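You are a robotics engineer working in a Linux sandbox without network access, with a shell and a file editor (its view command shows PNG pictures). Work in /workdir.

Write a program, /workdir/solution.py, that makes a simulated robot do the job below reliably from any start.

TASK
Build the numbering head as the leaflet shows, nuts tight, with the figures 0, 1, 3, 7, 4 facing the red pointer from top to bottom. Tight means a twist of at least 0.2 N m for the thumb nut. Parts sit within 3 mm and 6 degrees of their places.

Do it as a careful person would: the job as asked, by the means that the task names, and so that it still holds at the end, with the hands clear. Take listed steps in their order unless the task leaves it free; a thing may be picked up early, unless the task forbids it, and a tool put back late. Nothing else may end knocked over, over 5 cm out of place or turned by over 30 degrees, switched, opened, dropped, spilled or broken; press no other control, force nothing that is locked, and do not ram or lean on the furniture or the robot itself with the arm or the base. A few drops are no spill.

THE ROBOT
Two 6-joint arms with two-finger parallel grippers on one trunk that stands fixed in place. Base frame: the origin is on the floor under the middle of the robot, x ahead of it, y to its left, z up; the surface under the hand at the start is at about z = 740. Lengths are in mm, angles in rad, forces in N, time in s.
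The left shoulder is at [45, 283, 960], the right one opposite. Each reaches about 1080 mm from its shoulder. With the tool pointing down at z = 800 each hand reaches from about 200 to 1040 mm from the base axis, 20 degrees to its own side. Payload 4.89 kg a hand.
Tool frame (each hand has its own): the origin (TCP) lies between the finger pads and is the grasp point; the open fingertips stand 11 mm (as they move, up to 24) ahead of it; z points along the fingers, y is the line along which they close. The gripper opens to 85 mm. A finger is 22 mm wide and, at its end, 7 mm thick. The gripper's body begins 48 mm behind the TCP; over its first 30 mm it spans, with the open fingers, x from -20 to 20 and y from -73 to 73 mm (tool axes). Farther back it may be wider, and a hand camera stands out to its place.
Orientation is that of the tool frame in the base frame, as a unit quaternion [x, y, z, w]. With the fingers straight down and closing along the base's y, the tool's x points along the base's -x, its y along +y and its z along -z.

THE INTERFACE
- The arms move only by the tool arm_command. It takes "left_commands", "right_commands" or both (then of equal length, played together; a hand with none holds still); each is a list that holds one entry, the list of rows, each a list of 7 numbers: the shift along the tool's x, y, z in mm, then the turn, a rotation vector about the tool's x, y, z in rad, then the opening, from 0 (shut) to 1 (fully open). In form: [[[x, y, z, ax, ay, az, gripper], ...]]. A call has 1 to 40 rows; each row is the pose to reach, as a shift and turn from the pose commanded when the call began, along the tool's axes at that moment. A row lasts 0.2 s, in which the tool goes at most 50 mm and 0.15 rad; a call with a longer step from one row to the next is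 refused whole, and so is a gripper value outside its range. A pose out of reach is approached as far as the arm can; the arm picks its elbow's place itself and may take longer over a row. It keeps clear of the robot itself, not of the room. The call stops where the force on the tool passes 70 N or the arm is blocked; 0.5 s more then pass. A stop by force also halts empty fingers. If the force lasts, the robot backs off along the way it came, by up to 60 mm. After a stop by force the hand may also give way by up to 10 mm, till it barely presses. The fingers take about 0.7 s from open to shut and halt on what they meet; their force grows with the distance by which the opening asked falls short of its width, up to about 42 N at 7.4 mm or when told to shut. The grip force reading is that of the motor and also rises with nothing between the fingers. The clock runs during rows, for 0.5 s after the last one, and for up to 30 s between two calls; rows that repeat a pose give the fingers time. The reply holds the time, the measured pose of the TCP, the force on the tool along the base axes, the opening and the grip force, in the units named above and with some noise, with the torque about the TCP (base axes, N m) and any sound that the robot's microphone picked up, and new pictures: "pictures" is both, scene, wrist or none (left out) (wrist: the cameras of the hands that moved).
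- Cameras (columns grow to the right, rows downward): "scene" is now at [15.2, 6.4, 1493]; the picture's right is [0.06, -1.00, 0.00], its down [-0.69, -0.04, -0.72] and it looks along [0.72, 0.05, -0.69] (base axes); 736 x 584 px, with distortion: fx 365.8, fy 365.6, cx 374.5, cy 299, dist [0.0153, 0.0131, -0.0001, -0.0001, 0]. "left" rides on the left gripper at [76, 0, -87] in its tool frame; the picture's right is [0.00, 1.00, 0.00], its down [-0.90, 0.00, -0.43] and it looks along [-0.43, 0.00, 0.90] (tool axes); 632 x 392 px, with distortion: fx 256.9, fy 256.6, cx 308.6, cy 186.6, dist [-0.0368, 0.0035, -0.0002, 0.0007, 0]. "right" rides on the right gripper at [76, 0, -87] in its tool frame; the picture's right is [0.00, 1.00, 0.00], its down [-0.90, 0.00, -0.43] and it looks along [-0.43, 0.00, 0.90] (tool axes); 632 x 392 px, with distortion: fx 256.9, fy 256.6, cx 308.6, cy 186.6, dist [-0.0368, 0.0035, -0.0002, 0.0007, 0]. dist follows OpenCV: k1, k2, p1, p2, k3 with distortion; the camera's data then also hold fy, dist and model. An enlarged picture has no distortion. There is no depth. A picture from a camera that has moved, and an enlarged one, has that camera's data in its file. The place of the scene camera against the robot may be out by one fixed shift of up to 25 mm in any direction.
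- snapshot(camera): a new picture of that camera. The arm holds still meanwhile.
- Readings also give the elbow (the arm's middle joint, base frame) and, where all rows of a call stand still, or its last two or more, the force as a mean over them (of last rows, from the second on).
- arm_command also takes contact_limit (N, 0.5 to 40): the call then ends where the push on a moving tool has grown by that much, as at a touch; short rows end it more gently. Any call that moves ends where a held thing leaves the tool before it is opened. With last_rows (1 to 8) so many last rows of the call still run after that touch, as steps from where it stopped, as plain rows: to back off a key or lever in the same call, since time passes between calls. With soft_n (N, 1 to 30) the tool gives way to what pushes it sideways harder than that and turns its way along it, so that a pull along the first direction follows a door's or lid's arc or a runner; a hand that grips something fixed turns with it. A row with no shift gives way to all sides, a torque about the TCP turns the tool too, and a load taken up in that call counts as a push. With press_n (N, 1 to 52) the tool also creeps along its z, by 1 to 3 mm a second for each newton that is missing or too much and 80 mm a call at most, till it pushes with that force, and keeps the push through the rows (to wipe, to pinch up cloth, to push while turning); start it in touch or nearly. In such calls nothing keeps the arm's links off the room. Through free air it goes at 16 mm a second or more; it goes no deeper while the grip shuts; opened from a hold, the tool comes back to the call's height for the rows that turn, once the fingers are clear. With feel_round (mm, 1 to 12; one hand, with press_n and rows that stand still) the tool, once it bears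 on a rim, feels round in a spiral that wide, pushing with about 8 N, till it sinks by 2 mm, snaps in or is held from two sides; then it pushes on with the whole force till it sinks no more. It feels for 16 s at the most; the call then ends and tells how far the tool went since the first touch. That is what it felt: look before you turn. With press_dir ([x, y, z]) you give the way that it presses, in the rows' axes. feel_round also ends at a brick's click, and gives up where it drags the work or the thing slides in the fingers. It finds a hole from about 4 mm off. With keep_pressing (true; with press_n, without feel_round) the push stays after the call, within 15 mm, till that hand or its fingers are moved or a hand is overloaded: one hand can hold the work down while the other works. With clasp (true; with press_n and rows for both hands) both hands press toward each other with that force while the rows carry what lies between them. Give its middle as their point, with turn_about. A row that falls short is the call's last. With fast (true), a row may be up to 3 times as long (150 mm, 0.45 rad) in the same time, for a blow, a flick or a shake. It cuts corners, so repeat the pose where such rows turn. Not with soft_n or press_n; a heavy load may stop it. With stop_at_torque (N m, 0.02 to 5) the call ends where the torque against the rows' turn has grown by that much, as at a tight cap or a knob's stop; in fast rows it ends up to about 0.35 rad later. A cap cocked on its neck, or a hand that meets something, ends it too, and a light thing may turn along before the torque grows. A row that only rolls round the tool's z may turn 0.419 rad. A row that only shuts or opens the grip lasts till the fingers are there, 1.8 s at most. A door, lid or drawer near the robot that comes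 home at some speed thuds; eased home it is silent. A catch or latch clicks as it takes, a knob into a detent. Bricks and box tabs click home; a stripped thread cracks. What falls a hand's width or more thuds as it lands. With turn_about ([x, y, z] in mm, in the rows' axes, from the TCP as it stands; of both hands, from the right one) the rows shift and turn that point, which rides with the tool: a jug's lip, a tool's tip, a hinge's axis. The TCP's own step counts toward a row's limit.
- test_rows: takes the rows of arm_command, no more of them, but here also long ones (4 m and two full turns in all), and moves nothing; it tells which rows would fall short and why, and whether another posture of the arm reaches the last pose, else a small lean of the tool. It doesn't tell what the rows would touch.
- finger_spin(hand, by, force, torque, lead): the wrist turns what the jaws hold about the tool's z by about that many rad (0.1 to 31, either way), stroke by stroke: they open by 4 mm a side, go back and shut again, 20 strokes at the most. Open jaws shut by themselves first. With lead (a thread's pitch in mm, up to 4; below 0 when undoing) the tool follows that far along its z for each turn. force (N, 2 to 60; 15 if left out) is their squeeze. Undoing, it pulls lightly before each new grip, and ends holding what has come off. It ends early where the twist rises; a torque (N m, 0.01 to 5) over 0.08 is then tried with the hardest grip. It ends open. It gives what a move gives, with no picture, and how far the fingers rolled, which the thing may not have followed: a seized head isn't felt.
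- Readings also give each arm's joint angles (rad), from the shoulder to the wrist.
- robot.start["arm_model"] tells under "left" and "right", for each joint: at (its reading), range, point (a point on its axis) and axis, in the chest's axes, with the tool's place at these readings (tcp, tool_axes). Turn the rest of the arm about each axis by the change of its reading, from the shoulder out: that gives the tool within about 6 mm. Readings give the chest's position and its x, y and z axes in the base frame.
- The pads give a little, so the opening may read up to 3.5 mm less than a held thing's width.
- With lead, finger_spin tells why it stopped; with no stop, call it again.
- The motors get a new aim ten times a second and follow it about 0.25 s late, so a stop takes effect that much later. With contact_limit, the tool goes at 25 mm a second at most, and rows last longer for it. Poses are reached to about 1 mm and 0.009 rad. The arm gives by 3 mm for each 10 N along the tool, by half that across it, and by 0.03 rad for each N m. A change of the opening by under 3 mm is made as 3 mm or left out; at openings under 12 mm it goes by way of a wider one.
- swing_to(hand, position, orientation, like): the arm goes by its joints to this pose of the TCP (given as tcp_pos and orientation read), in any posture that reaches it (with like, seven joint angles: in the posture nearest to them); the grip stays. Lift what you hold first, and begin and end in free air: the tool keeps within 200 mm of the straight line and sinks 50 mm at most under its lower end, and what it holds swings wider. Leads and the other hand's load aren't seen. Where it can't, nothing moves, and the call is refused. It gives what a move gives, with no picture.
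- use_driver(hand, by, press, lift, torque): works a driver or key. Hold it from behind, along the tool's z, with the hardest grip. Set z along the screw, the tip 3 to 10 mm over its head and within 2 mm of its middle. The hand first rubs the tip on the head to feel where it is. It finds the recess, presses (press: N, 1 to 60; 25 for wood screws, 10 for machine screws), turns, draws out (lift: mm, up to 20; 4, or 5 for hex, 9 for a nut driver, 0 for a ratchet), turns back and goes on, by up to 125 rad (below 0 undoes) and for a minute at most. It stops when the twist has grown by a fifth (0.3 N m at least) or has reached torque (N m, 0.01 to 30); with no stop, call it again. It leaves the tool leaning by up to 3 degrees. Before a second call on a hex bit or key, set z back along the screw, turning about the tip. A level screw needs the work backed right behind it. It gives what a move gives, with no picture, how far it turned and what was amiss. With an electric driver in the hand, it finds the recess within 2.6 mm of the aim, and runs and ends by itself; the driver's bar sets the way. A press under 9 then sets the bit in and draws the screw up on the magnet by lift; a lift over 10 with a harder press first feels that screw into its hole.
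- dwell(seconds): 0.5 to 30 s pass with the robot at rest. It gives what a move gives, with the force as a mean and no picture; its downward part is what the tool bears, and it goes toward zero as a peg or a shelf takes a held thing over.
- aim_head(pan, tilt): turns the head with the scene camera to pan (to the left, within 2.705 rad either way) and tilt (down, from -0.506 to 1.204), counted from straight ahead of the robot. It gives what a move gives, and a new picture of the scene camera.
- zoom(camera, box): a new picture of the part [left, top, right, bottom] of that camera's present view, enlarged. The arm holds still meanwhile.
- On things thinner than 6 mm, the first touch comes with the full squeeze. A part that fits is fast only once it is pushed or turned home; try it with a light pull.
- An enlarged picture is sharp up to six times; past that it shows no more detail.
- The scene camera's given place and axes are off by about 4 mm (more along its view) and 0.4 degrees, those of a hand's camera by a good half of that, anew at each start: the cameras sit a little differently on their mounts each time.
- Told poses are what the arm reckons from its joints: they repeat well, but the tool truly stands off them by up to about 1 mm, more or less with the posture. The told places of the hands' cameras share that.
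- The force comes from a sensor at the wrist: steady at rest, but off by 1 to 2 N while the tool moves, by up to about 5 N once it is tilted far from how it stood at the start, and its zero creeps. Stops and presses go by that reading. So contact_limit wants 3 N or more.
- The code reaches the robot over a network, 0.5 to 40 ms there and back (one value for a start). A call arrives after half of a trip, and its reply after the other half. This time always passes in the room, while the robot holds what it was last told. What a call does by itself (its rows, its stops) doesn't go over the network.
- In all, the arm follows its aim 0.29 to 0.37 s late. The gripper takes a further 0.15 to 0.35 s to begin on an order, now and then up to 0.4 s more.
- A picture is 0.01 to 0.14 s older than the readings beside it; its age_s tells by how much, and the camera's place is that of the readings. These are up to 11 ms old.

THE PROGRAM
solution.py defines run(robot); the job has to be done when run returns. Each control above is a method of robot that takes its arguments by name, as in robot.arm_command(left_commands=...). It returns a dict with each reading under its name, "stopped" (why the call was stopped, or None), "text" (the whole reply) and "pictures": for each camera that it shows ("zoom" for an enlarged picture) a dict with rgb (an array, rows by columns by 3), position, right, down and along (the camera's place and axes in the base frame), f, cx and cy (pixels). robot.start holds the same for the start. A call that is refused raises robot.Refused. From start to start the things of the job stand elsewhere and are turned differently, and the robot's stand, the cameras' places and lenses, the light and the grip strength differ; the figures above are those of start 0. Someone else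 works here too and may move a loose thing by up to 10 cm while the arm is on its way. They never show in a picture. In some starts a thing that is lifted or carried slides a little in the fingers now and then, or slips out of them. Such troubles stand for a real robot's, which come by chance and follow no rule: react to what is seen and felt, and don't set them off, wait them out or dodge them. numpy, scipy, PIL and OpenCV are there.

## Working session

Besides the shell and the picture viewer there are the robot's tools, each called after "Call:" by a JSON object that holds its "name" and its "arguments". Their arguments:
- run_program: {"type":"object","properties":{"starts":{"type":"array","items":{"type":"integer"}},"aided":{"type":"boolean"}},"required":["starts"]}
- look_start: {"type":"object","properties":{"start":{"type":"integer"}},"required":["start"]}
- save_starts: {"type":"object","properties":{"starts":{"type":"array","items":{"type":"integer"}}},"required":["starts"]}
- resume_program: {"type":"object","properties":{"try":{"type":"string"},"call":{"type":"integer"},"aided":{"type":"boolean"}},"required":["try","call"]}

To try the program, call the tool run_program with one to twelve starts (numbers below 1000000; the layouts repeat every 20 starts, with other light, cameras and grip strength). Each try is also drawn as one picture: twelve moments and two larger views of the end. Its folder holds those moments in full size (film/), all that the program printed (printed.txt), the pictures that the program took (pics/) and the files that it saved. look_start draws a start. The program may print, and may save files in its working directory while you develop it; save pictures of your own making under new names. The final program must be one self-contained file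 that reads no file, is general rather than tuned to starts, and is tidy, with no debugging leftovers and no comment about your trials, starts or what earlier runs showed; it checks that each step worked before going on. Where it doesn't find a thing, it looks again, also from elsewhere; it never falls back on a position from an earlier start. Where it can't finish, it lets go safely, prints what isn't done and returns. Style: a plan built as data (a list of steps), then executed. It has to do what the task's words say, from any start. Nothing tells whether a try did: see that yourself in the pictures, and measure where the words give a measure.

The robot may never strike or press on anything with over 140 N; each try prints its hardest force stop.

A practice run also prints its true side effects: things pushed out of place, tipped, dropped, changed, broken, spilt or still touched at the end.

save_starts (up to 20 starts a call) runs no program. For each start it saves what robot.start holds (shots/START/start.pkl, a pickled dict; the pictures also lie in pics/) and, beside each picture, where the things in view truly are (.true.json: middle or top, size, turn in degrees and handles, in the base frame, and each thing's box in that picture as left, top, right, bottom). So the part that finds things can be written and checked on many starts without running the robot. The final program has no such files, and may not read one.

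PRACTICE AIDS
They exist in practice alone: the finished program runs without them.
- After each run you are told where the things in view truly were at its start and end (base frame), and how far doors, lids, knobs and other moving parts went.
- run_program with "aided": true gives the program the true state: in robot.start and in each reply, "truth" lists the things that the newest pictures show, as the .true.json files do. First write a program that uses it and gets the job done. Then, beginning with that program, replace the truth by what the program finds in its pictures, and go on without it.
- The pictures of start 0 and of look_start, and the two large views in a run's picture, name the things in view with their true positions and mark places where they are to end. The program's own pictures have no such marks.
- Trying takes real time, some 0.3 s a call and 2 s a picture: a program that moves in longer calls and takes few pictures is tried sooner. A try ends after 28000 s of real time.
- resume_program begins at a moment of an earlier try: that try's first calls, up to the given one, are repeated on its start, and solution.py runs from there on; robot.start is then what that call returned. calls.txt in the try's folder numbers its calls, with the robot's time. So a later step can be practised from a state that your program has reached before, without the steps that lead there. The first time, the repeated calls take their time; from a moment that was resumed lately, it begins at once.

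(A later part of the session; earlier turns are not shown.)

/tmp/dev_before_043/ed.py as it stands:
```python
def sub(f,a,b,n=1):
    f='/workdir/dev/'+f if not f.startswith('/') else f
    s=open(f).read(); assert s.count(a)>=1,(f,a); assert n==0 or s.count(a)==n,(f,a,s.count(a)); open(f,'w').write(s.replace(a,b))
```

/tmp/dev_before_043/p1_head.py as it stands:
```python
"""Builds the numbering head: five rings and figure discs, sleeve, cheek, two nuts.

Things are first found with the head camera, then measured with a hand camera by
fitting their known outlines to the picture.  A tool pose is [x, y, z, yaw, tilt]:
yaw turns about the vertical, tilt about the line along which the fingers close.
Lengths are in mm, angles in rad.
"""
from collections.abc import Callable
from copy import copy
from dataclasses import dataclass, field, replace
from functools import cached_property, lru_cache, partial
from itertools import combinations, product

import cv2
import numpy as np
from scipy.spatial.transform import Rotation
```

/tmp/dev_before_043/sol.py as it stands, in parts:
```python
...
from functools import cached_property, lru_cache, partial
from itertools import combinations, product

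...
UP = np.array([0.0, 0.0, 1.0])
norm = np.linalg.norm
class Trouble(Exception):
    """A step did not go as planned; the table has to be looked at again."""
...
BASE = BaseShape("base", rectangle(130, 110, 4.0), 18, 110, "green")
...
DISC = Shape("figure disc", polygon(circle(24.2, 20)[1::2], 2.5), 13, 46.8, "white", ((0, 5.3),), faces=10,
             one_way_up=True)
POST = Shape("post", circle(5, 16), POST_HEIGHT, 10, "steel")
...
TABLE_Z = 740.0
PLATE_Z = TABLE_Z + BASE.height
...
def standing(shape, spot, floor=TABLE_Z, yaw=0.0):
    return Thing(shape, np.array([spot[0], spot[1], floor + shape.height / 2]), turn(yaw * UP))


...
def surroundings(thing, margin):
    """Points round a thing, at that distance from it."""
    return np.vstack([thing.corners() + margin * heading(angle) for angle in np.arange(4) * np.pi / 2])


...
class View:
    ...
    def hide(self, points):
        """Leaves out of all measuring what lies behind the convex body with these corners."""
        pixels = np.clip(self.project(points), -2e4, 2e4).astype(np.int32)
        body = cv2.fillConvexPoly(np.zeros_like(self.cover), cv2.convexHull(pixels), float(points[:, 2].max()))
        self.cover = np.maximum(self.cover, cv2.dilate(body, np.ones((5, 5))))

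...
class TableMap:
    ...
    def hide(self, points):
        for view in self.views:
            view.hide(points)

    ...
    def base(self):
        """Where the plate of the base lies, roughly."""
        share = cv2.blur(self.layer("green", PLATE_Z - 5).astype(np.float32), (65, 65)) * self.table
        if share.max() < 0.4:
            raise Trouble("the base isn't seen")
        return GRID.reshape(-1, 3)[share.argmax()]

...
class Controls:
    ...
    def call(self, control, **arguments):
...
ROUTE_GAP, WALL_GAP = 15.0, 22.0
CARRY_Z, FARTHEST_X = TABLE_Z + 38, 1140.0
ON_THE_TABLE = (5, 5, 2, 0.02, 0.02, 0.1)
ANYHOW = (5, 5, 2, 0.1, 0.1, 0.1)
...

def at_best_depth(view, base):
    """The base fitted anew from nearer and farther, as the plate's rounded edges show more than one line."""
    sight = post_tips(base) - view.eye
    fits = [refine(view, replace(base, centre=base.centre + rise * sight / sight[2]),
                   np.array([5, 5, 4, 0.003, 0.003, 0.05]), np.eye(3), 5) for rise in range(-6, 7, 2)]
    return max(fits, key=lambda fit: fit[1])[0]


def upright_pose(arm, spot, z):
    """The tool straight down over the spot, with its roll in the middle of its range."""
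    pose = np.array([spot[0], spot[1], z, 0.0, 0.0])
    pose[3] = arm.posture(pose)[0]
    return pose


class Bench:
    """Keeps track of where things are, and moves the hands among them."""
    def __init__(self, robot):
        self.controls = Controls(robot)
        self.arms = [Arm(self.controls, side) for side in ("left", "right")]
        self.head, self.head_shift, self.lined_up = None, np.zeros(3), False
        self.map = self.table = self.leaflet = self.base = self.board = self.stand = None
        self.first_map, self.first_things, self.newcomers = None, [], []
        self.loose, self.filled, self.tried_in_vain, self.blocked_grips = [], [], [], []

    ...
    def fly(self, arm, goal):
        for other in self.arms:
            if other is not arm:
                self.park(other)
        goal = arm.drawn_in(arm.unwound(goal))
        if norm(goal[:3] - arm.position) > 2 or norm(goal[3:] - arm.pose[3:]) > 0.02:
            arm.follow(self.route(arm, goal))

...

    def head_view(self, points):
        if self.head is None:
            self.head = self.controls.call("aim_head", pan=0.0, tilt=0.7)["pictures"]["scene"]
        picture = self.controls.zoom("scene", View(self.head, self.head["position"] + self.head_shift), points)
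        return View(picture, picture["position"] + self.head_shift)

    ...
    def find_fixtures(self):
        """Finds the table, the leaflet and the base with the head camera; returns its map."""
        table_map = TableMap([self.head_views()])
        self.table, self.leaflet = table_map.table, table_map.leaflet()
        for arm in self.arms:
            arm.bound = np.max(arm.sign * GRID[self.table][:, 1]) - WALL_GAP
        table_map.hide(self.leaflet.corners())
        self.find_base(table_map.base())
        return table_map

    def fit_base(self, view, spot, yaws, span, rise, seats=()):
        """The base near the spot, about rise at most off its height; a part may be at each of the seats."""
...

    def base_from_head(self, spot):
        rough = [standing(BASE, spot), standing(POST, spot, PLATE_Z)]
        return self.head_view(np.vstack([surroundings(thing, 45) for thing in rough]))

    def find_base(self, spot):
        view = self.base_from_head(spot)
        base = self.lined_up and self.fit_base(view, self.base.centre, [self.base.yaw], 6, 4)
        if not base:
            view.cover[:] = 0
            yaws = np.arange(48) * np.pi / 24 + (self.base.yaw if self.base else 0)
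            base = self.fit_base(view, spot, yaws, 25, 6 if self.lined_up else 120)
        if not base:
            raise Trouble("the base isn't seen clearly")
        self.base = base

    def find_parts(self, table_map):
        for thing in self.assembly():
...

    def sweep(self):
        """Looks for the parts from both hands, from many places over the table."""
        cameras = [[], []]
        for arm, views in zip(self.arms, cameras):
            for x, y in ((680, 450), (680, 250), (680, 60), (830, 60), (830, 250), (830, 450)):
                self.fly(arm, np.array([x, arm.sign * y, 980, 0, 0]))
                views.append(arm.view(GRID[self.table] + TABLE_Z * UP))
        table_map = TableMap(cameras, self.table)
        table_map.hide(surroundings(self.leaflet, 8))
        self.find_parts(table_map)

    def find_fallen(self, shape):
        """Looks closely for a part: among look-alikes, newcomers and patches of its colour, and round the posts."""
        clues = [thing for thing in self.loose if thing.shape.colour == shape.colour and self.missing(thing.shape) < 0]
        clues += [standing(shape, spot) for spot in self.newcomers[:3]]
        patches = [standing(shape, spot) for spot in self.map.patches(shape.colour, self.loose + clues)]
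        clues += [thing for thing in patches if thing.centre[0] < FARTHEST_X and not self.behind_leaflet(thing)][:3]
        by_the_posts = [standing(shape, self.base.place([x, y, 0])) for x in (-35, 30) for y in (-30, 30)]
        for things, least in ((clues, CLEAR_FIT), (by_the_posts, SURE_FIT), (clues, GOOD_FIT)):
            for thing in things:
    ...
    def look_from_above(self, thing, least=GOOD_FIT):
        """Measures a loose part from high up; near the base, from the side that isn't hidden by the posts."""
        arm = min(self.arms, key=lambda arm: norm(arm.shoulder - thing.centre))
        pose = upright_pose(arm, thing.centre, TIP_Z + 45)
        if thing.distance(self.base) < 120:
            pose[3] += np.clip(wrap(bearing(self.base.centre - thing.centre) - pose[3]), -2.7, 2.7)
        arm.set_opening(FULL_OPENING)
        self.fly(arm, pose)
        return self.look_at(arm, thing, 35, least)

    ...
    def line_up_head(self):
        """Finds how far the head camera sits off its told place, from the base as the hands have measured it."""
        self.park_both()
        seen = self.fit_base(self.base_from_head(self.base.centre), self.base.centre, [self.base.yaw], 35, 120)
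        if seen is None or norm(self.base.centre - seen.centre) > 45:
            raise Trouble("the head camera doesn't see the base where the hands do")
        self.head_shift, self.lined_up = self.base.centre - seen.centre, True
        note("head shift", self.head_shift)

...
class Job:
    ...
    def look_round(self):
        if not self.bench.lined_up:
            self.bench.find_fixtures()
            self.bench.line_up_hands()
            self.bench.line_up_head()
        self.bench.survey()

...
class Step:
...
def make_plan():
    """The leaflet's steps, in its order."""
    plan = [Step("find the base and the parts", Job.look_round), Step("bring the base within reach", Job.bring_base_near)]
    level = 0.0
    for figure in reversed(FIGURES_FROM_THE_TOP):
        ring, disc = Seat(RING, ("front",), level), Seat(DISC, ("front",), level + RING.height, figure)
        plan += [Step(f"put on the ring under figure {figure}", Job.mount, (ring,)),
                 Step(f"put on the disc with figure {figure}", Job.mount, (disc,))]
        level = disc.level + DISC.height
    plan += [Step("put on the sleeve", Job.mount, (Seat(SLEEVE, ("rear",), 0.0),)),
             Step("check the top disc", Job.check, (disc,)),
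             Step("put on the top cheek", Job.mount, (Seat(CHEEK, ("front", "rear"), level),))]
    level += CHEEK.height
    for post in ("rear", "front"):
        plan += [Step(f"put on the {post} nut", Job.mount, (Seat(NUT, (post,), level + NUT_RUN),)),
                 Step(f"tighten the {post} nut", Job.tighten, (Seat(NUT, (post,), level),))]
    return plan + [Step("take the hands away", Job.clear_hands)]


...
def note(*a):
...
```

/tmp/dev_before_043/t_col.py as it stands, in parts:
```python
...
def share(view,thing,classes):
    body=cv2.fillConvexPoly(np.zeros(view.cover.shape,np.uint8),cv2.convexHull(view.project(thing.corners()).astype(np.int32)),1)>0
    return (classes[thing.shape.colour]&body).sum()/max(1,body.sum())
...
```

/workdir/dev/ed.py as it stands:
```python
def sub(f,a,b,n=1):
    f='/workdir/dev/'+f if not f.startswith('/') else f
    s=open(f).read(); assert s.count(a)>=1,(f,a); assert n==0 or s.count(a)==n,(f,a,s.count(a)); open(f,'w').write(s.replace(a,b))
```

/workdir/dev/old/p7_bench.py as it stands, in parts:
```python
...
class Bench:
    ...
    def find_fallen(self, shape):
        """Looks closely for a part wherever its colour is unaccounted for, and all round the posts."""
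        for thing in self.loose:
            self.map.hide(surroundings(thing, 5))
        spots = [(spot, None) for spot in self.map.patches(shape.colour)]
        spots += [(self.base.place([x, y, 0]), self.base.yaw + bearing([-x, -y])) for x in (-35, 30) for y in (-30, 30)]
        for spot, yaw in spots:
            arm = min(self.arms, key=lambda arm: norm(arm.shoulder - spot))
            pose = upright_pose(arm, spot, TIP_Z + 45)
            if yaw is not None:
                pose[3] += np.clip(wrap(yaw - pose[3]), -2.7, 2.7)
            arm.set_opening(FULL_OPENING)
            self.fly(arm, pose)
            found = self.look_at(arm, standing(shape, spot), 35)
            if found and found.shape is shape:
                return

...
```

```bash
cd /workdir && cat > /tmp/e3.py <<'E'
import sys; sys.path.insert(0,'/workdir/dev')
from ed import sub
sub('p1_head.py', "from itertools import combinations, product", "from itertools import combinations, cycle, product")
sub('p5_survey.py', '''        if share.max() < 0.4:
            raise Trouble("the base isn't seen")
''', '')
sub('p7_bench.py', '''CARRY_Z, FARTHEST_X = TABLE_Z + 38, 1140.0
''', '''CARRY_Z, LOOKOUT_Z, FARTHEST_X = TABLE_Z + 38, TABLE_Z + 240, 1140.0
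HEAD_AIMS = ((0.0, 0.7), (0.12, 0.8), (-0.12, 0.6))
''')
sub('p7_bench.py', '''        self.head, self.head_shift, self.lined_up = None, np.zeros(3), False
''', '''        self.head, self.head_aims, self.head_shift, self.lined_up = None, cycle(HEAD_AIMS), np.zeros(3), False
''')
sub('p7_bench.py', '''    def head_view(self, points):
        if self.head is None:
            self.head = self.controls.call("aim_head", pan=0.0, tilt=0.7)["pictures"]["scene"]
''', '''    def turn_head(self):
        """Turns the head to the table, another way each time."""
        pan, tilt = next(self.head_aims)
        self.head = self.controls.call("aim_head", pan=pan, tilt=tilt)["pictures"]["scene"]

    def head_view(self, points):
''')
sub('p7_bench.py', '''        """Finds the table, the leaflet and the base with the head camera; returns its map."""''',
 '''        """Finds the table, the leaflet and the base, if need be with the hands' help; returns the head's map."""''')
sub('p7_bench.py', '''        self.find_base(table_map.base())
        return table_map
''', '''        yaws = np.arange(48) * np.pi / 24 + (self.base.yaw if self.base else 0)
        base = self.base_by_head(table_map.base(), yaws) or self.base_by_hand(self.map_from_hands().base(), yaws)
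        if base is None:
            raise Trouble("the base isn't seen")
        self.base = base
        return table_map
''')
sub('p7_bench.py', '''    def base_from_head(self, spot):
        rough = [standing(BASE, spot), standing(POST, spot, PLATE_Z)]
        return self.head_view(np.vstack([surroundings(thing, 45) for thing in rough]))

    def find_base(self, spot):
        view = self.base_from_head(spot)
        base = self.lined_up and self.fit_base(view, self.base.centre, [self.base.yaw], 6, 4)
        if not base:
            view.cover[:] = 0
            yaws = np.arange(48) * np.pi / 24 + (self.base.yaw if self.base else 0)
            base = self.fit_base(view, spot, yaws, 25, 6 if self.lined_up else 120)
        if not base:
            raise Trouble("the base isn't seen clearly")
        self.base = base
''', '''    def base_by_head(self, spot, yaws):
        view = self.head_view(round_base_at(spot))
        unmoved = self.lined_up and self.fit_base(view, self.base.centre, [self.base.yaw], 6, 4)
        view.cover[:] = 0
        return unmoved or self.fit_base(view, spot, yaws, 25, 6 if self.lined_up else 120)
''')
sub('p7_bench.py', '''def at_best_depth(view, base):''', '''def round_base_at(spot):
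    """Points round a base that stands near the spot, whichever way it is turned."""
    return np.vstack([surroundings(thing, 45) for thing in (standing(BASE, spot), standing(POST, spot, PLATE_Z))])


def at_best_depth(view, base):''')
sub('p7_bench.py', '''    def sweep(self):
        """Looks for the parts from both hands, from many places over the table."""
''', '''    def arm_near(self, spot):
        return min(self.arms, key=lambda arm: norm(arm.shoulder - spot))

    def map_from_hands(self):
        """The table as both hands see it, from many places over it."""
''')
sub('p7_bench.py', "np.array([x, arm.sign * y, 980, 0, 0])", "np.array([x, arm.sign * y, LOOKOUT_Z, 0, 0])")
sub('p7_bench.py', '''        table_map.hide(surroundings(self.leaflet, 8))
        self.find_parts(table_map)
''', '''        table_map.hide(surroundings(self.leaflet, 8))
        return table_map

    def sweep(self):
        self.find_parts(self.map_from_hands())

    def base_by_hand(self, spot, yaws):
        arm = self.arm_near(spot + TABLE_Z * UP)
        self.fly(arm, upright_pose(arm, spot, LOOKOUT_Z))
        return self.fit_base(arm.view(round_base_at(spot)), spot, yaws, 25, 30)
''')
sub('p7_bench.py', "        arm = min(self.arms, key=lambda arm: norm(arm.shoulder - thing.centre))\n        pose = upright_pose", "        arm = self.arm_near(thing.centre)\n        pose = upright_pose")
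sub('p7_bench.py', "norm(arm.shoulder - spot))", "norm((arm.shoulder - spot)[:2]))")
sub('p7_bench.py', "self.arm_near(spot + TABLE_Z * UP)", "self.arm_near(spot)")
sub('p7_bench.py', '''        seen = self.fit_base(self.base_from_head(self.base.centre), self.base.centre, [self.base.yaw], 35, 120)
''', '''        view = self.head_view(round_base_at(self.base.centre))
        seen = self.fit_base(view, self.base.centre, [self.base.yaw], 35, 120)
''')
sub('p9_job.py', '''            self.bench.find_fixtures()
''', '''            self.bench.turn_head()
            self.bench.find_fixtures()
''')
sub('p9_job.py', '''    plan = [Step("find the base and the parts", Job.look_round), Step("bring the base within reach", Job.bring_base_near)]
''', '''    plan = [Step("find the base and the parts", Job.look_round),
            Step("bring the base within reach", Job.bring_base_near)]
''')
E
python3 /tmp/e3.py && ./build.sh && diff <(cat /tmp/dev_before_043/final.py) dev/final.py; awk 'length>120' dev/final.py
cat > dev/base_tail.py <<'E'


# ---- fault injection: the head misses the base
_miss = dict(head=1, line=LINE)
_by_head, _line_head, _mount = Bench.base_by_head, Bench.line_up_head, Job.mount
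def _bh(self, spot, yaws):
    base = _by_head(self, spot, yaws)
    if _miss['head'] > 0:
        _miss['head'] -= 1; note('MISS', base); return None
    return base
def _lh(self):
    if _miss['line'] > 0:
        _miss['line'] -= 1; raise Trouble('missed on purpose')
    _line_head(self)
_done = []
def _m(self, seat):
    if seat.shape is DISC and seat.figure == 7 and not _done:
        _done.append(1); _miss['head'] = 1; raise Trouble('look again on purpose')
    _mount(self, seat)
Bench.base_by_head, Bench.line_up_head, Job.mount = _bh, _lh, _m
_plan0 = make_plan
def make_plan():
    return [s for i, s in enumerate(_plan0()) if i in (0, 1, 2, 3, 4, 5, 19)]
E
(cat dev/sol.py; echo 'LINE=int(np.random.RandomState().randint(1,3))'; cat dev/base_tail.py) > solution.py; python3 -c "import solution"
```

```text
12c12
< from itertools import combinations, product
---
> from itertools import combinations, cycle, product
602,603d601
<         if share.max() < 0.4:
<             raise Trouble("the base isn't seen")
936c934,935
< CARRY_Z, FARTHEST_X = TABLE_Z + 38, 1140.0
---
> CARRY_Z, LOOKOUT_Z, FARTHEST_X = TABLE_Z + 38, TABLE_Z + 240, 1140.0
> HEAD_AIMS = ((0.0, 0.7), (0.12, 0.8), (-0.12, 0.6))
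958a958,962
> def round_base_at(spot):
>     """Points round a base that stands near the spot, whichever way it is turned."""
>     return np.vstack([surroundings(thing, 45) for thing in (standing(BASE, spot), standing(POST, spot, PLATE_Z))])
> 
> 
980c984
<         self.head, self.head_shift, self.lined_up = None, np.zeros(3), False
---
>         self.head, self.head_aims, self.head_shift, self.lined_up = None, cycle(HEAD_AIMS), np.zeros(3), False
1123a1128,1132
>     def turn_head(self):
>         """Turns the head to the table, another way each time."""
>         pan, tilt = next(self.head_aims)
>         self.head = self.controls.call("aim_head", pan=pan, tilt=tilt)["pictures"]["scene"]
> 
1125,1126d1133
<         if self.head is None:
<             self.head = self.controls.call("aim_head", pan=0.0, tilt=0.7)["pictures"]["scene"]
1144c1151
<         """Finds the table, the leaflet and the base with the head camera; returns its map."""
---
>         """Finds the table, the leaflet and the base, if need be with the hands' help; returns the head's map."""
1150c1157,1161
<         self.find_base(table_map.base())
---
>         yaws = np.arange(48) * np.pi / 24 + (self.base.yaw if self.base else 0)
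>         base = self.base_by_head(table_map.base(), yaws) or self.base_by_hand(self.map_from_hands().base(), yaws)
>         if base is None:
>             raise Trouble("the base isn't seen")
>         self.base = base
1172,1185c1183,1187
<     def base_from_head(self, spot):
<         rough = [standing(BASE, spot), standing(POST, spot, PLATE_Z)]
<         return self.head_view(np.vstack([surroundings(thing, 45) for thing in rough]))
< 
<     def find_base(self, spot):
<         view = self.base_from_head(spot)
<         base = self.lined_up and self.fit_base(view, self.base.centre, [self.base.yaw], 6, 4)
<         if not base:
<             view.cover[:] = 0
<             yaws = np.arange(48) * np.pi / 24 + (self.base.yaw if self.base else 0)
<             base = self.fit_base(view, spot, yaws, 25, 6 if self.lined_up else 120)
<         if not base:
<             raise Trouble("the base isn't seen clearly")
<         self.base = base
---
>     def base_by_head(self, spot, yaws):
>         view = self.head_view(round_base_at(spot))
>         unmoved = self.lined_up and self.fit_base(view, self.base.centre, [self.base.yaw], 6, 4)
>         view.cover[:] = 0
>         return unmoved or self.fit_base(view, spot, yaws, 25, 6 if self.lined_up else 120)
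1219,1220c1221,1225
<     def sweep(self):
<         """Looks for the parts from both hands, from many places over the table."""
---
>     def arm_near(self, spot):
>         return min(self.arms, key=lambda arm: norm((arm.shoulder - spot)[:2]))
> 
>     def map_from_hands(self):
>         """The table as both hands see it, from many places over it."""
1224c1229
<                 self.fly(arm, np.array([x, arm.sign * y, 980, 0, 0]))
---
>                 self.fly(arm, np.array([x, arm.sign * y, LOOKOUT_Z, 0, 0]))
1228c1233,1241
<         self.find_parts(table_map)
---
>         return table_map
> 
>     def sweep(self):
>         self.find_parts(self.map_from_hands())
> 
>     def base_by_hand(self, spot, yaws):
>         arm = self.arm_near(spot)
>         self.fly(arm, upright_pose(arm, spot, LOOKOUT_Z))
>         return self.fit_base(arm.view(round_base_at(spot)), spot, yaws, 25, 30)
1244c1257
<         arm = min(self.arms, key=lambda arm: norm(arm.shoulder - thing.centre))
---
>         arm = self.arm_near(thing.centre)
1291c1304,1305
<         seen = self.fit_base(self.base_from_head(self.base.centre), self.base.centre, [self.base.yaw], 35, 120)
---
>         view = self.head_view(round_base_at(self.base.centre))
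>         seen = self.fit_base(view, self.base.centre, [self.base.yaw], 35, 120)
1644a1659
>             self.bench.turn_head()
1989c2004,2005
<     plan = [Step("find the base and the parts", Job.look_round), Step("bring the base within reach", Job.bring_base_near)]
---
>     plan = [Step("find the base and the parts", Job.look_round),
>             Step("bring the base within reach", Job.bring_base_near)]
```

Call:
{"name": "run_program", "arguments": {"starts": [1,6,12,18]}}

```text
start 1: the program ran to its end; ended at 527 s after 263 calls; force stops 0; side effects: none; picture: runs/043_start1/film.png
truly, at the start (base frame, mm): numbering head base middle [850.0, -42.0, 805.0], turned -100.0 degrees; spacer ring middle [717.0, -270.0, 758.0], turned -91.0 degrees; figure disc middle [844.0, 90.0, 746.0], turned -28.0 degrees; spacer ring middle [777.0, -271.0, 758.0], turned -91.0 degrees; figure disc middle [727.0, 260.0, 746.0], turned 82.0 degrees; spacer ring middle [837.0, -272.0, 758.0], turned -91.0 degrees; figure disc middle [901.0, 213.0, 746.0], turned 34.0 degrees; spacer ring middle [897.0, -273.0, 758.0], turned -91.0 degrees; figure disc middle [879.0, 300.0, 746.0], turned -143.0 degrees; spacer ring middle [957.0, -274.0, 758.0], turned -91.0 degrees; figure disc middle [844.0, 411.0, 746.0], turned 117.0 degrees; distance sleeve middle [921.0, -158.0, 795.0], turned -96.0 degrees; top cheek middle [819.0, -153.0, 744.0], turned 96.0 degrees; thumb nut middle [1038.0, -416.0, 747.0], turned -56.0 degrees; thumb nut middle [1026.0, -294.0, 747.0], turned -4.0 degrees
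truly, at the end (base frame, mm): numbering head base middle [827.0, -55.0, 805.0], turned -91.0 degrees; spacer ring middle [813.0, -54.0, 760.0], turned -109.0 degrees; figure disc middle [844.0, 90.0, 746.0], turned -28.0 degrees; spacer ring middle [813.0, -55.0, 778.0], turned -92.0 degrees; figure disc middle [813.0, -54.0, 769.0], turned 124.0 degrees; spacer ring middle [837.0, -272.0, 758.0], turned -91.0 degrees; figure disc middle [901.0, 213.0, 746.0], turned 34.0 degrees; spacer ring middle [897.0, -273.0, 758.0], turned -91.0 degrees; figure disc middle [879.0, 300.0, 746.0], turned -143.0 degrees; spacer ring middle [957.0, -274.0, 758.0], turned -91.0 degrees; figure disc middle [813.0, -55.0, 787.0], turned 16.0 degrees; distance sleeve middle [921.0, -158.0, 795.0], turned -96.0 degrees; top cheek middle [819.0, -153.0, 744.0], turned 96.0 degrees; thumb nut middle [1038.0, -416.0, 747.0], turned -56.0 degrees; thumb nut middle [1026.0, -294.0, 747.0], turned -4.0 degrees
find the base and the parts: missed on purpose
find the base and the parts: missed on purpose
put on the disc with figure 4: the figure disc isn't where it was
put on the disc with figure 7: look again on purpose
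The numbering head is built and both nuts are tight.

start 6: the program ran to its end; ended at 371 s after 192 calls; force stops 0; side effects: none; picture: runs/043_start6/film.png
truly, at the start (base frame, mm): numbering head base middle [760.0, -130.0, 805.0], turned 99.0 degrees; spacer ring middle [698.0, -271.0, 758.0], turned -89.0 degrees; figure disc middle [869.0, 34.0, 746.0], turned -90.0 degrees; spacer ring middle [758.0, -270.0, 758.0], turned -89.0 degrees; figure disc middle [785.0, 143.0, 746.0], turned -56.0 degrees; spacer ring middle [818.0, -270.0, 758.0], turned -89.0 degrees; figure disc middle [864.0, 282.0, 746.0], turned 116.0 degrees; spacer ring middle [878.0, -269.0, 758.0], turned -89.0 degrees; figure disc middle [711.0, 313.0, 746.0], turned -112.0 degrees; spacer ring middle [938.0, -268.0, 758.0], turned -89.0 degrees; figure disc middle [1016.0, 323.0, 746.0], turned -51.0 degrees; distance sleeve middle [878.0, -101.0, 795.0], turned -94.0 degrees; top cheek middle [769.0, 7.0, 744.0], turned -99.0 degrees; thumb nut middle [640.0, -340.0, 747.0], turned 74.0 degrees; thumb nut middle [801.0, -372.0, 747.0], turned 91.0 degrees; spacer board middle [818.0, -270.0, 748.0], turned -89.0 degrees
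truly, at the end (base frame, mm): numbering head base middle [760.0, -130.0, 805.0], turned 99.0 degrees; spacer ring middle [773.0, -128.0, 760.0], turned -93.0 degrees; figure disc middle [869.0, 34.0, 746.0], turned -90.0 degrees; spacer ring middle [774.0, -128.0, 778.0], turned -93.0 degrees; figure disc middle [774.0, -128.0, 787.0], turned -152.0 degrees; spacer ring middle [818.0, -270.0, 758.0], turned -89.0 degrees; figure disc middle [864.0, 282.0, 746.0], turned 116.0 degrees; spacer ring middle [878.0, -269.0, 758.0], turned -89.0 degrees; figure disc middle [773.0, -128.0, 769.0], turned -45.0 degrees; spacer ring middle [938.0, -268.0, 758.0], turned -89.0 degrees; figure disc middle [1016.0, 323.0, 746.0], turned -51.0 degrees; distance sleeve middle [878.0, -101.0, 795.0], turned -94.0 degrees; top cheek middle [769.0, 7.0, 744.0], turned -99.0 degrees; thumb nut middle [640.0, -340.0, 747.0], turned 74.0 degrees; thumb nut middle [801.0, -372.0, 747.0], turned 91.0 degrees
find the base and the parts: missed on purpose
put on the disc with figure 7: look again on purpose
The numbering head is built and both nuts are tight.

start 12: the program ran to its end; ended at 476 s after 240 calls; force stops 0; side effects: none; picture: runs/043_start12/film.png
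truly, at the start (base frame, mm): numbering head base middle [789.0, 65.0, 805.0], turned -7.0 degrees; spacer ring middle [645.0, -190.0, 758.0], turned -90.0 degrees; figure disc middle [728.0, 296.0, 746.0], turned 29.0 degrees; spacer ring middle [705.0, -189.0, 758.0], turned -90.0 degrees; figure disc middle [667.0, 517.0, 746.0], turned 82.0 degrees; spacer ring middle [765.0, -189.0, 758.0], turned -90.0 degrees; figure disc middle [862.0, 321.0, 746.0], turned 100.0 degrees; spacer ring middle [825.0, -189.0, 758.0], turned -90.0 degrees; figure disc middle [783.0, 186.0, 746.0], turned -39.0 degrees; spacer ring middle [885.0, -189.0, 758.0], turned -90.0 degrees; figure disc middle [814.0, 552.0, 746.0], turned -15.0 degrees; distance sleeve middle [756.0, -104.0, 795.0], turned -65.0 degrees; top cheek middle [679.0, 88.0, 744.0], turned -156.0 degrees; thumb nut middle [790.0, -326.0, 747.0], turned -4.0 degrees; thumb nut middle [1062.0, -199.0, 747.0], turned -152.0 degrees; spacer board middle [765.0, -189.0, 748.0], turned -90.0 degrees
truly, at the end (base frame, mm): numbering head base middle [789.0, 65.0, 805.0], turned -7.0 degrees; spacer ring middle [787.0, 52.0, 760.0], turned -50.0 degrees; figure disc middle [787.0, 51.0, 787.0], turned 101.0 degrees; spacer ring middle [787.0, 51.0, 778.0], turned -34.0 degrees; figure disc middle [787.0, 52.0, 769.0], turned -151.0 degrees; spacer ring middle [765.0, -189.0, 758.0], turned -90.0 degrees; figure disc middle [862.0, 321.0, 746.0], turned 100.0 degrees; spacer ring middle [825.0, -189.0, 758.0], turned -90.0 degrees; figure disc middle [783.0, 186.0, 746.0], turned -39.0 degrees; spacer ring middle [885.0, -189.0, 758.0], turned -90.0 degrees; figure disc middle [814.0, 552.0, 746.0], turned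 -15.0 degrees; distance sleeve middle [756.0, -104.0, 795.0], turned -65.0 degrees; top cheek middle [679.0, 88.0, 744.0], turned -156.0 degrees; thumb nut middle [790.0, -326.0, 747.0], turned -4.0 degrees; thumb nut middle [1062.0, -199.0, 747.0], turned -152.0 degrees
find the base and the parts: missed on purpose
find the base and the parts: missed on purpose
put on the disc with figure 4: the figure disc isn't where it was
put on the disc with figure 7: look again on purpose
The numbering head is built and both nuts are tight.

start 18: the program ran to its end; ended at 467 s after 234 calls; force stops 0; side effects: none; picture: runs/043_start18/film.png
truly, at the start (base frame, mm): numbering head base middle [782.0, -159.0, 805.0], turned -86.0 degrees; spacer ring middle [703.0, -295.0, 758.0], turned -91.0 degrees; figure disc middle [867.0, 142.0, 746.0], turned 47.0 degrees; spacer ring middle [763.0, -297.0, 758.0], turned -91.0 degrees; figure disc middle [893.0, -30.0, 746.0], turned -74.0 degrees; spacer ring middle [823.0, -298.0, 758.0], turned -91.0 degrees; figure disc middle [768.0, 325.0, 746.0], turned -133.0 degrees; spacer ring middle [883.0, -300.0, 758.0], turned -91.0 degrees; figure disc middle [851.0, 236.0, 746.0], turned -101.0 degrees; spacer ring middle [943.0, -301.0, 758.0], turned -91.0 degrees; figure disc middle [1068.0, 299.0, 746.0], turned -109.0 degrees; distance sleeve middle [933.0, -196.0, 795.0], turned -78.0 degrees; top cheek middle [927.0, -127.0, 744.0], turned 104.0 degrees; thumb nut middle [911.0, -465.0, 747.0], turned 114.0 degrees; thumb nut middle [709.0, -466.0, 747.0], turned 180.0 degrees; spacer board middle [823.0, -298.0, 748.0], turned -91.0 degrees
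truly, at the end (base frame, mm): numbering head base middle [782.0, -159.0, 805.0], turned -86.0 degrees; spacer ring middle [769.0, -160.0, 760.0], turned -95.0 degrees; figure disc middle [868.0, 142.0, 746.0], turned 47.0 degrees; spacer ring middle [768.0, -160.0, 778.0], turned -92.0 degrees; figure disc middle [893.0, -30.0, 746.0], turned -74.0 degrees; spacer ring middle [823.0, -298.0, 758.0], turned -91.0 degrees; figure disc middle [769.0, -160.0, 769.0], turned 130.0 degrees; spacer ring middle [883.0, -300.0, 758.0], turned -91.0 degrees; figure disc middle [768.0, -160.0, 787.0], turned 22.0 degrees; spacer ring middle [943.0, -301.0, 758.0], turned -91.0 degrees; figure disc middle [1068.0, 299.0, 746.0], turned -109.0 degrees; distance sleeve middle [933.0, -196.0, 795.0], turned -78.0 degrees; top cheek middle [927.0, -127.0, 744.0], turned 104.0 degrees; thumb nut middle [911.0, -465.0, 747.0], turned 114.0 degrees; thumb nut middle [709.0, -466.0, 747.0], turned 180.0 degrees
find the base and the parts: missed on purpose
put on the disc with figure 7: look again on purpose
put on the disc with figure 7: the figure disc slipped out of the fingers
The numbering head is built and both nuts are tight.
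```

```bash
cd /workdir && cp dev/final.py solution.py; for d in runs/043_start*; do echo == $d; grep -E "MISS|TROUBLE|head shift| base | survey" $d/log.txt | cut -c1-150 | grep -A1 -E "MISS|TROUBLE|shift" | grep -v "^--" | head -24; done
```

```text
== runs/043_start1
7 t8 MISS base[846.8  -41.84 754.06] y170.4 a[ 0.2 -0.4]
34 t65 base base[851.64 -41.1  751.31] y170.0 a[-0.2  0.1] 0.91
49 t101 TROUBLE missed on purpose
56 t109 base base[844.88 -42.34 754.73] y170.4 a[ 0.3 -0.4] 0.76
72 t160 TROUBLE missed on purpose
79 t168 base base[842.21 -41.43 758.58] y170.5 a[ 0.2 -0.3] 0.76
98 t228 head shift [ 7.61 -1.21 -9.34]
102 t228 base base[849.9  -42.63 749.18] y170.5 a[ 0.2 -0.2] 0.76
149 t314 TROUBLE the figure disc isn't where it was
155 t326 base base[827.14 -55.63 749.25] y179.0 a[ 0.1 -0.2] 0.74
194 t400 TROUBLE look again on purpose
201 t409 base base[827.13 -55.63 749.26] y179.0 a[ 0.1 -0.2] 0.74
201 t409 MISS base[827.13 -55.63 749.26] y179.0 a[ 0.1 -0.2]
228 t456 base base[827.97 -55.74 748.99] y178.7 a[-0.2  0. ] 0.90
== runs/043_start12
7 t9 MISS base[793.46  63.05 761.39] y-96.8 a[0.1 0.1]
35 t69 base base[791.65  64.88 749.85] y-97.1 a[-0.3  0.1] 0.87
49 t104 TROUBLE missed on purpose
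56 t112 base base[794.32  62.64 762.32] y-96.8 a[0.1 0.1] 0.80
70 t160 TROUBLE missed on purpose
77 t168 base base[792.65  63.57 760.35] y-96.7 a[0.1 0.1] 0.83
94 t225 head shift [ -4.16   2.33 -11.63]
98 t225 base base[787.99  65.8  749.19] y-96.8 a[0.1 0.1] 0.82
128 t281 TROUBLE the figure disc isn't where it was
134 t291 base base[788.    65.8  749.18] y-96.8 a[0.1 0.1] 0.82
173 t362 TROUBLE look again on purpose
180 t370 base base[788.03  65.8  749.16] y-96.8 a[0.1 0.1] 0.82
180 t370 MISS base[788.03  65.8  749.16] y-96.8 a[0.1 0.1]
208 t420 base base[789.67  65.48 748.83] y-97.1 a[-0.3 -0. ] 0.87
== runs/043_start18
7 t8 MISS base[ 785.99 -154.17  760.86] y-175.7 a[ 0.2 -0. ]
34 t64 base base[ 784.34 -157.42  749.5 ] y-176.0 a[-0.3  0.2] 0.91
48 t99 TROUBLE missed on purpose
55 t107 base base[ 788.06 -155.75  760.51] y-175.7 a[0.2 0. ] 0.78
72 t163 head shift [-7.55 -3.53 -9.96]
76 t163 base base[ 781.84 -159.58  749.44] y-175.7 a[0.3 0. ] 0.78
139 t280 TROUBLE look again on purpose
145 t287 base base[ 781.84 -159.58  749.44] y-175.7 a[0.3 0. ] 0.79
145 t287 MISS base[ 781.84 -159.58  749.44] y-175.7 a[0.3 0. ]
172 t333 base base[ 783.79 -159.68  749.23] y-176.0 a[-0.3  0.1] 0.92
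187 t372 TROUBLE the figure disc slipped out of the fingers
194 t381 base base[ 781.84 -159.58  749.44] y-175.7 a[0.3 0. ] 0.79
== runs/043_start6
7 t8 MISS base[ 755.29 -127.94  757.63] y9.1 a[0.  0.1]
34 t64 base base[ 761.79 -130.88  744.86] y8.9 a[-0.1 -0.2] 0.81
48 t98 TROUBLE missed on purpose
55 t107 base base[ 755.71 -127.85  757.66] y9.1 a[0.  0.2] 0.81
72 t162 head shift [ 4.44 -2.28 -8.93]
76 t162 base base[ 760.02 -130.05  748.93] y9.1 a[0.  0.1] 0.80
137 t276 TROUBLE look again on purpose
143 t283 base base[ 760.06 -130.08  748.87] y9.1 a[0.  0.2] 0.78
143 t283 MISS base[ 760.06 -130.08  748.87] y9.1 a[0.  0.2]
170 t328 base base[ 760.88 -130.48  748.84] y8.8 a[-0.1 -0.1] 0.76
```

```bash
cd /workdir && grep -B12 -A6 "isn't where" runs/043_start12/log.txt | cut -c1-420; grep -l "isn't where" runs/*_start{12,32,52}/printed.txt 2>/dev/null; ls runs/043_start12 | tr '\n' ' '
```

```text
113 t252 held ring[-0.33 -0.02 18.4 ] y-179.8 a[0.5 0.4] 0.78 ring[ 0.1   0.   17.98] y-179.8 a[-0.   0.3]
115 t255 over [  0.46  -0.11 117.1 ]
116 t259 lowered 804.00 [ 0.26 -0.11 46.  ] [0.6, 0.5, -1.0]
119 t261 base base[788.78  66.13 748.72] y-97.0 a[ 0.  -0.2] 0.87
120 t261 seat ring[787.15  52.1  760.58] y-96.9 a[-0.1 -0.2] 0.74 ring[787.14  51.85 760.5 ] y-97.0 a[0. 0.]
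120 t261 STEP put on the disc with figure 4
120 t261 grasp left [661.01 520.09 765.53  -0.49   0.63] 64.80 True 
126 t278 read 0.8240334 0.33208779 0.3597253
126 t278 part disc[667.73 517.52 746.38] y-7.6 a[0. 0.] 0.95
126 t278 grasp left [668.69 517.05 764.6   -0.45   0.16] 64.80 True 
128 t281 plain disc[661.42 521.   747.23] y-10.2 a[0.2 0.6] 0.09 any disc[661.41 520.43 746.5 ] y-177.2 a[1.2 1.5] 0.09
128 t281 part disc[661.42 521.   747.23] y-10.2 a[-0. -0.] 0.09
128 t281 TROUBLE the figure disc isn't where it was
134 t291 base base[788.    65.8  749.18] y-96.8 a[0.1 0.1] 0.82
134 t291 survey base[788.    65.8  749.18] y-96.8 a[0.1 0.1] leaflet[1022.81  136.    872.16] y0.0 a[-50.8   0. ] board[ 765.14 -188.84  744.  ] y0.3 a[0. 0.] disc[860.83 321.78 746.5 ] y5.9 a[0. 0.] disc[726.32 296.68 746.5 ] y9.2 a[0. 0.] disc[636.08 559.98 746.5 ] y24.4 a[0. 0.] disc[781.99 187.21 746.5 ] y18.9 a[0. 0.] disc[811.33 552.01 746.5 ] y14.7 a[0. 0.] ring[ 885.33 -188.56  758.5 ] y0.3 a[0. 0.] ring[ 825
134 t291 newcomers
134 t291 grasp left [634.99 559.86 764.6    0.11  -0.16] 64.80 True 
137 t302 read 0.8095826 0.3298023 0.36363524
137 t302 part disc[638.5  559.22 747.06] y-10.2 a[0. 0.] 0.85
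runs/035_start12/printed.txt
runs/040_start12/printed.txt
runs/041_start12/printed.txt
runs/043_start12/printed.txt
calls.txt film film.png fit_007_base.jpg fit_035_base.jpg fit_037_base.jpg fit_039_base.jpg fit_041_base.jpg fit_045_base.jpg fit_047_base.jpg fit_049_base.jpg fit_056_base.jpg fit_058_base.jpg fit_060_base.jpg fit_062_base.jpg fit_066_base.jpg fit_068_base.jpg fit_070_base.jpg fit_077_base.jpg fit_079_base.jpg fit_081_base.jpg fit_083_base.jpg fit_087_base.jpg fit_089_base.jpg fit_091_base.jpg fit_094_base.jpg fit_098_base.jpg fit_102_base.jpg fit_105_part.jpg fit_107_part.jpg fit_112_base.jpg fit_113_held.jpg fit_119_base.jpg fit_120_seat.jpg fit_126_part.jpg fit_128_part.jpg fit_134_base.jpg fit_137_part.jpg fit_139_part.jpg fit_145_base.jpg fit_146_held.jpg fit_152_base.jpg fit_153_seat.jpg fit_158_part.jpg fit_160_part.jpg fit_165_base.jpg fit_166_held.jpg fit_172_base.jpg fit_173_seat.jpg fit_180_base.jpg fit_208_base.jpg fit_209_base.jpg fit_210_seat.jpg fit_213_part.jpg fit_215_part.jpg fit_220_base.jpg fit_221_held.jpg fit_227_base.jpg fit_228_seat.jpg fit_231_base.jpg fit_237_base.jpg fit_238_seat.jpg log.txt pics printed.txt solution.py view_128.pkl 
```

```bash
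cd /workdir && cp dev/final.py solution.py && grep -c "note(" solution.py; md5sum solution.py
```

```text
0
d5aec70000f8306bdf71922c17987ebd  solution.py
```

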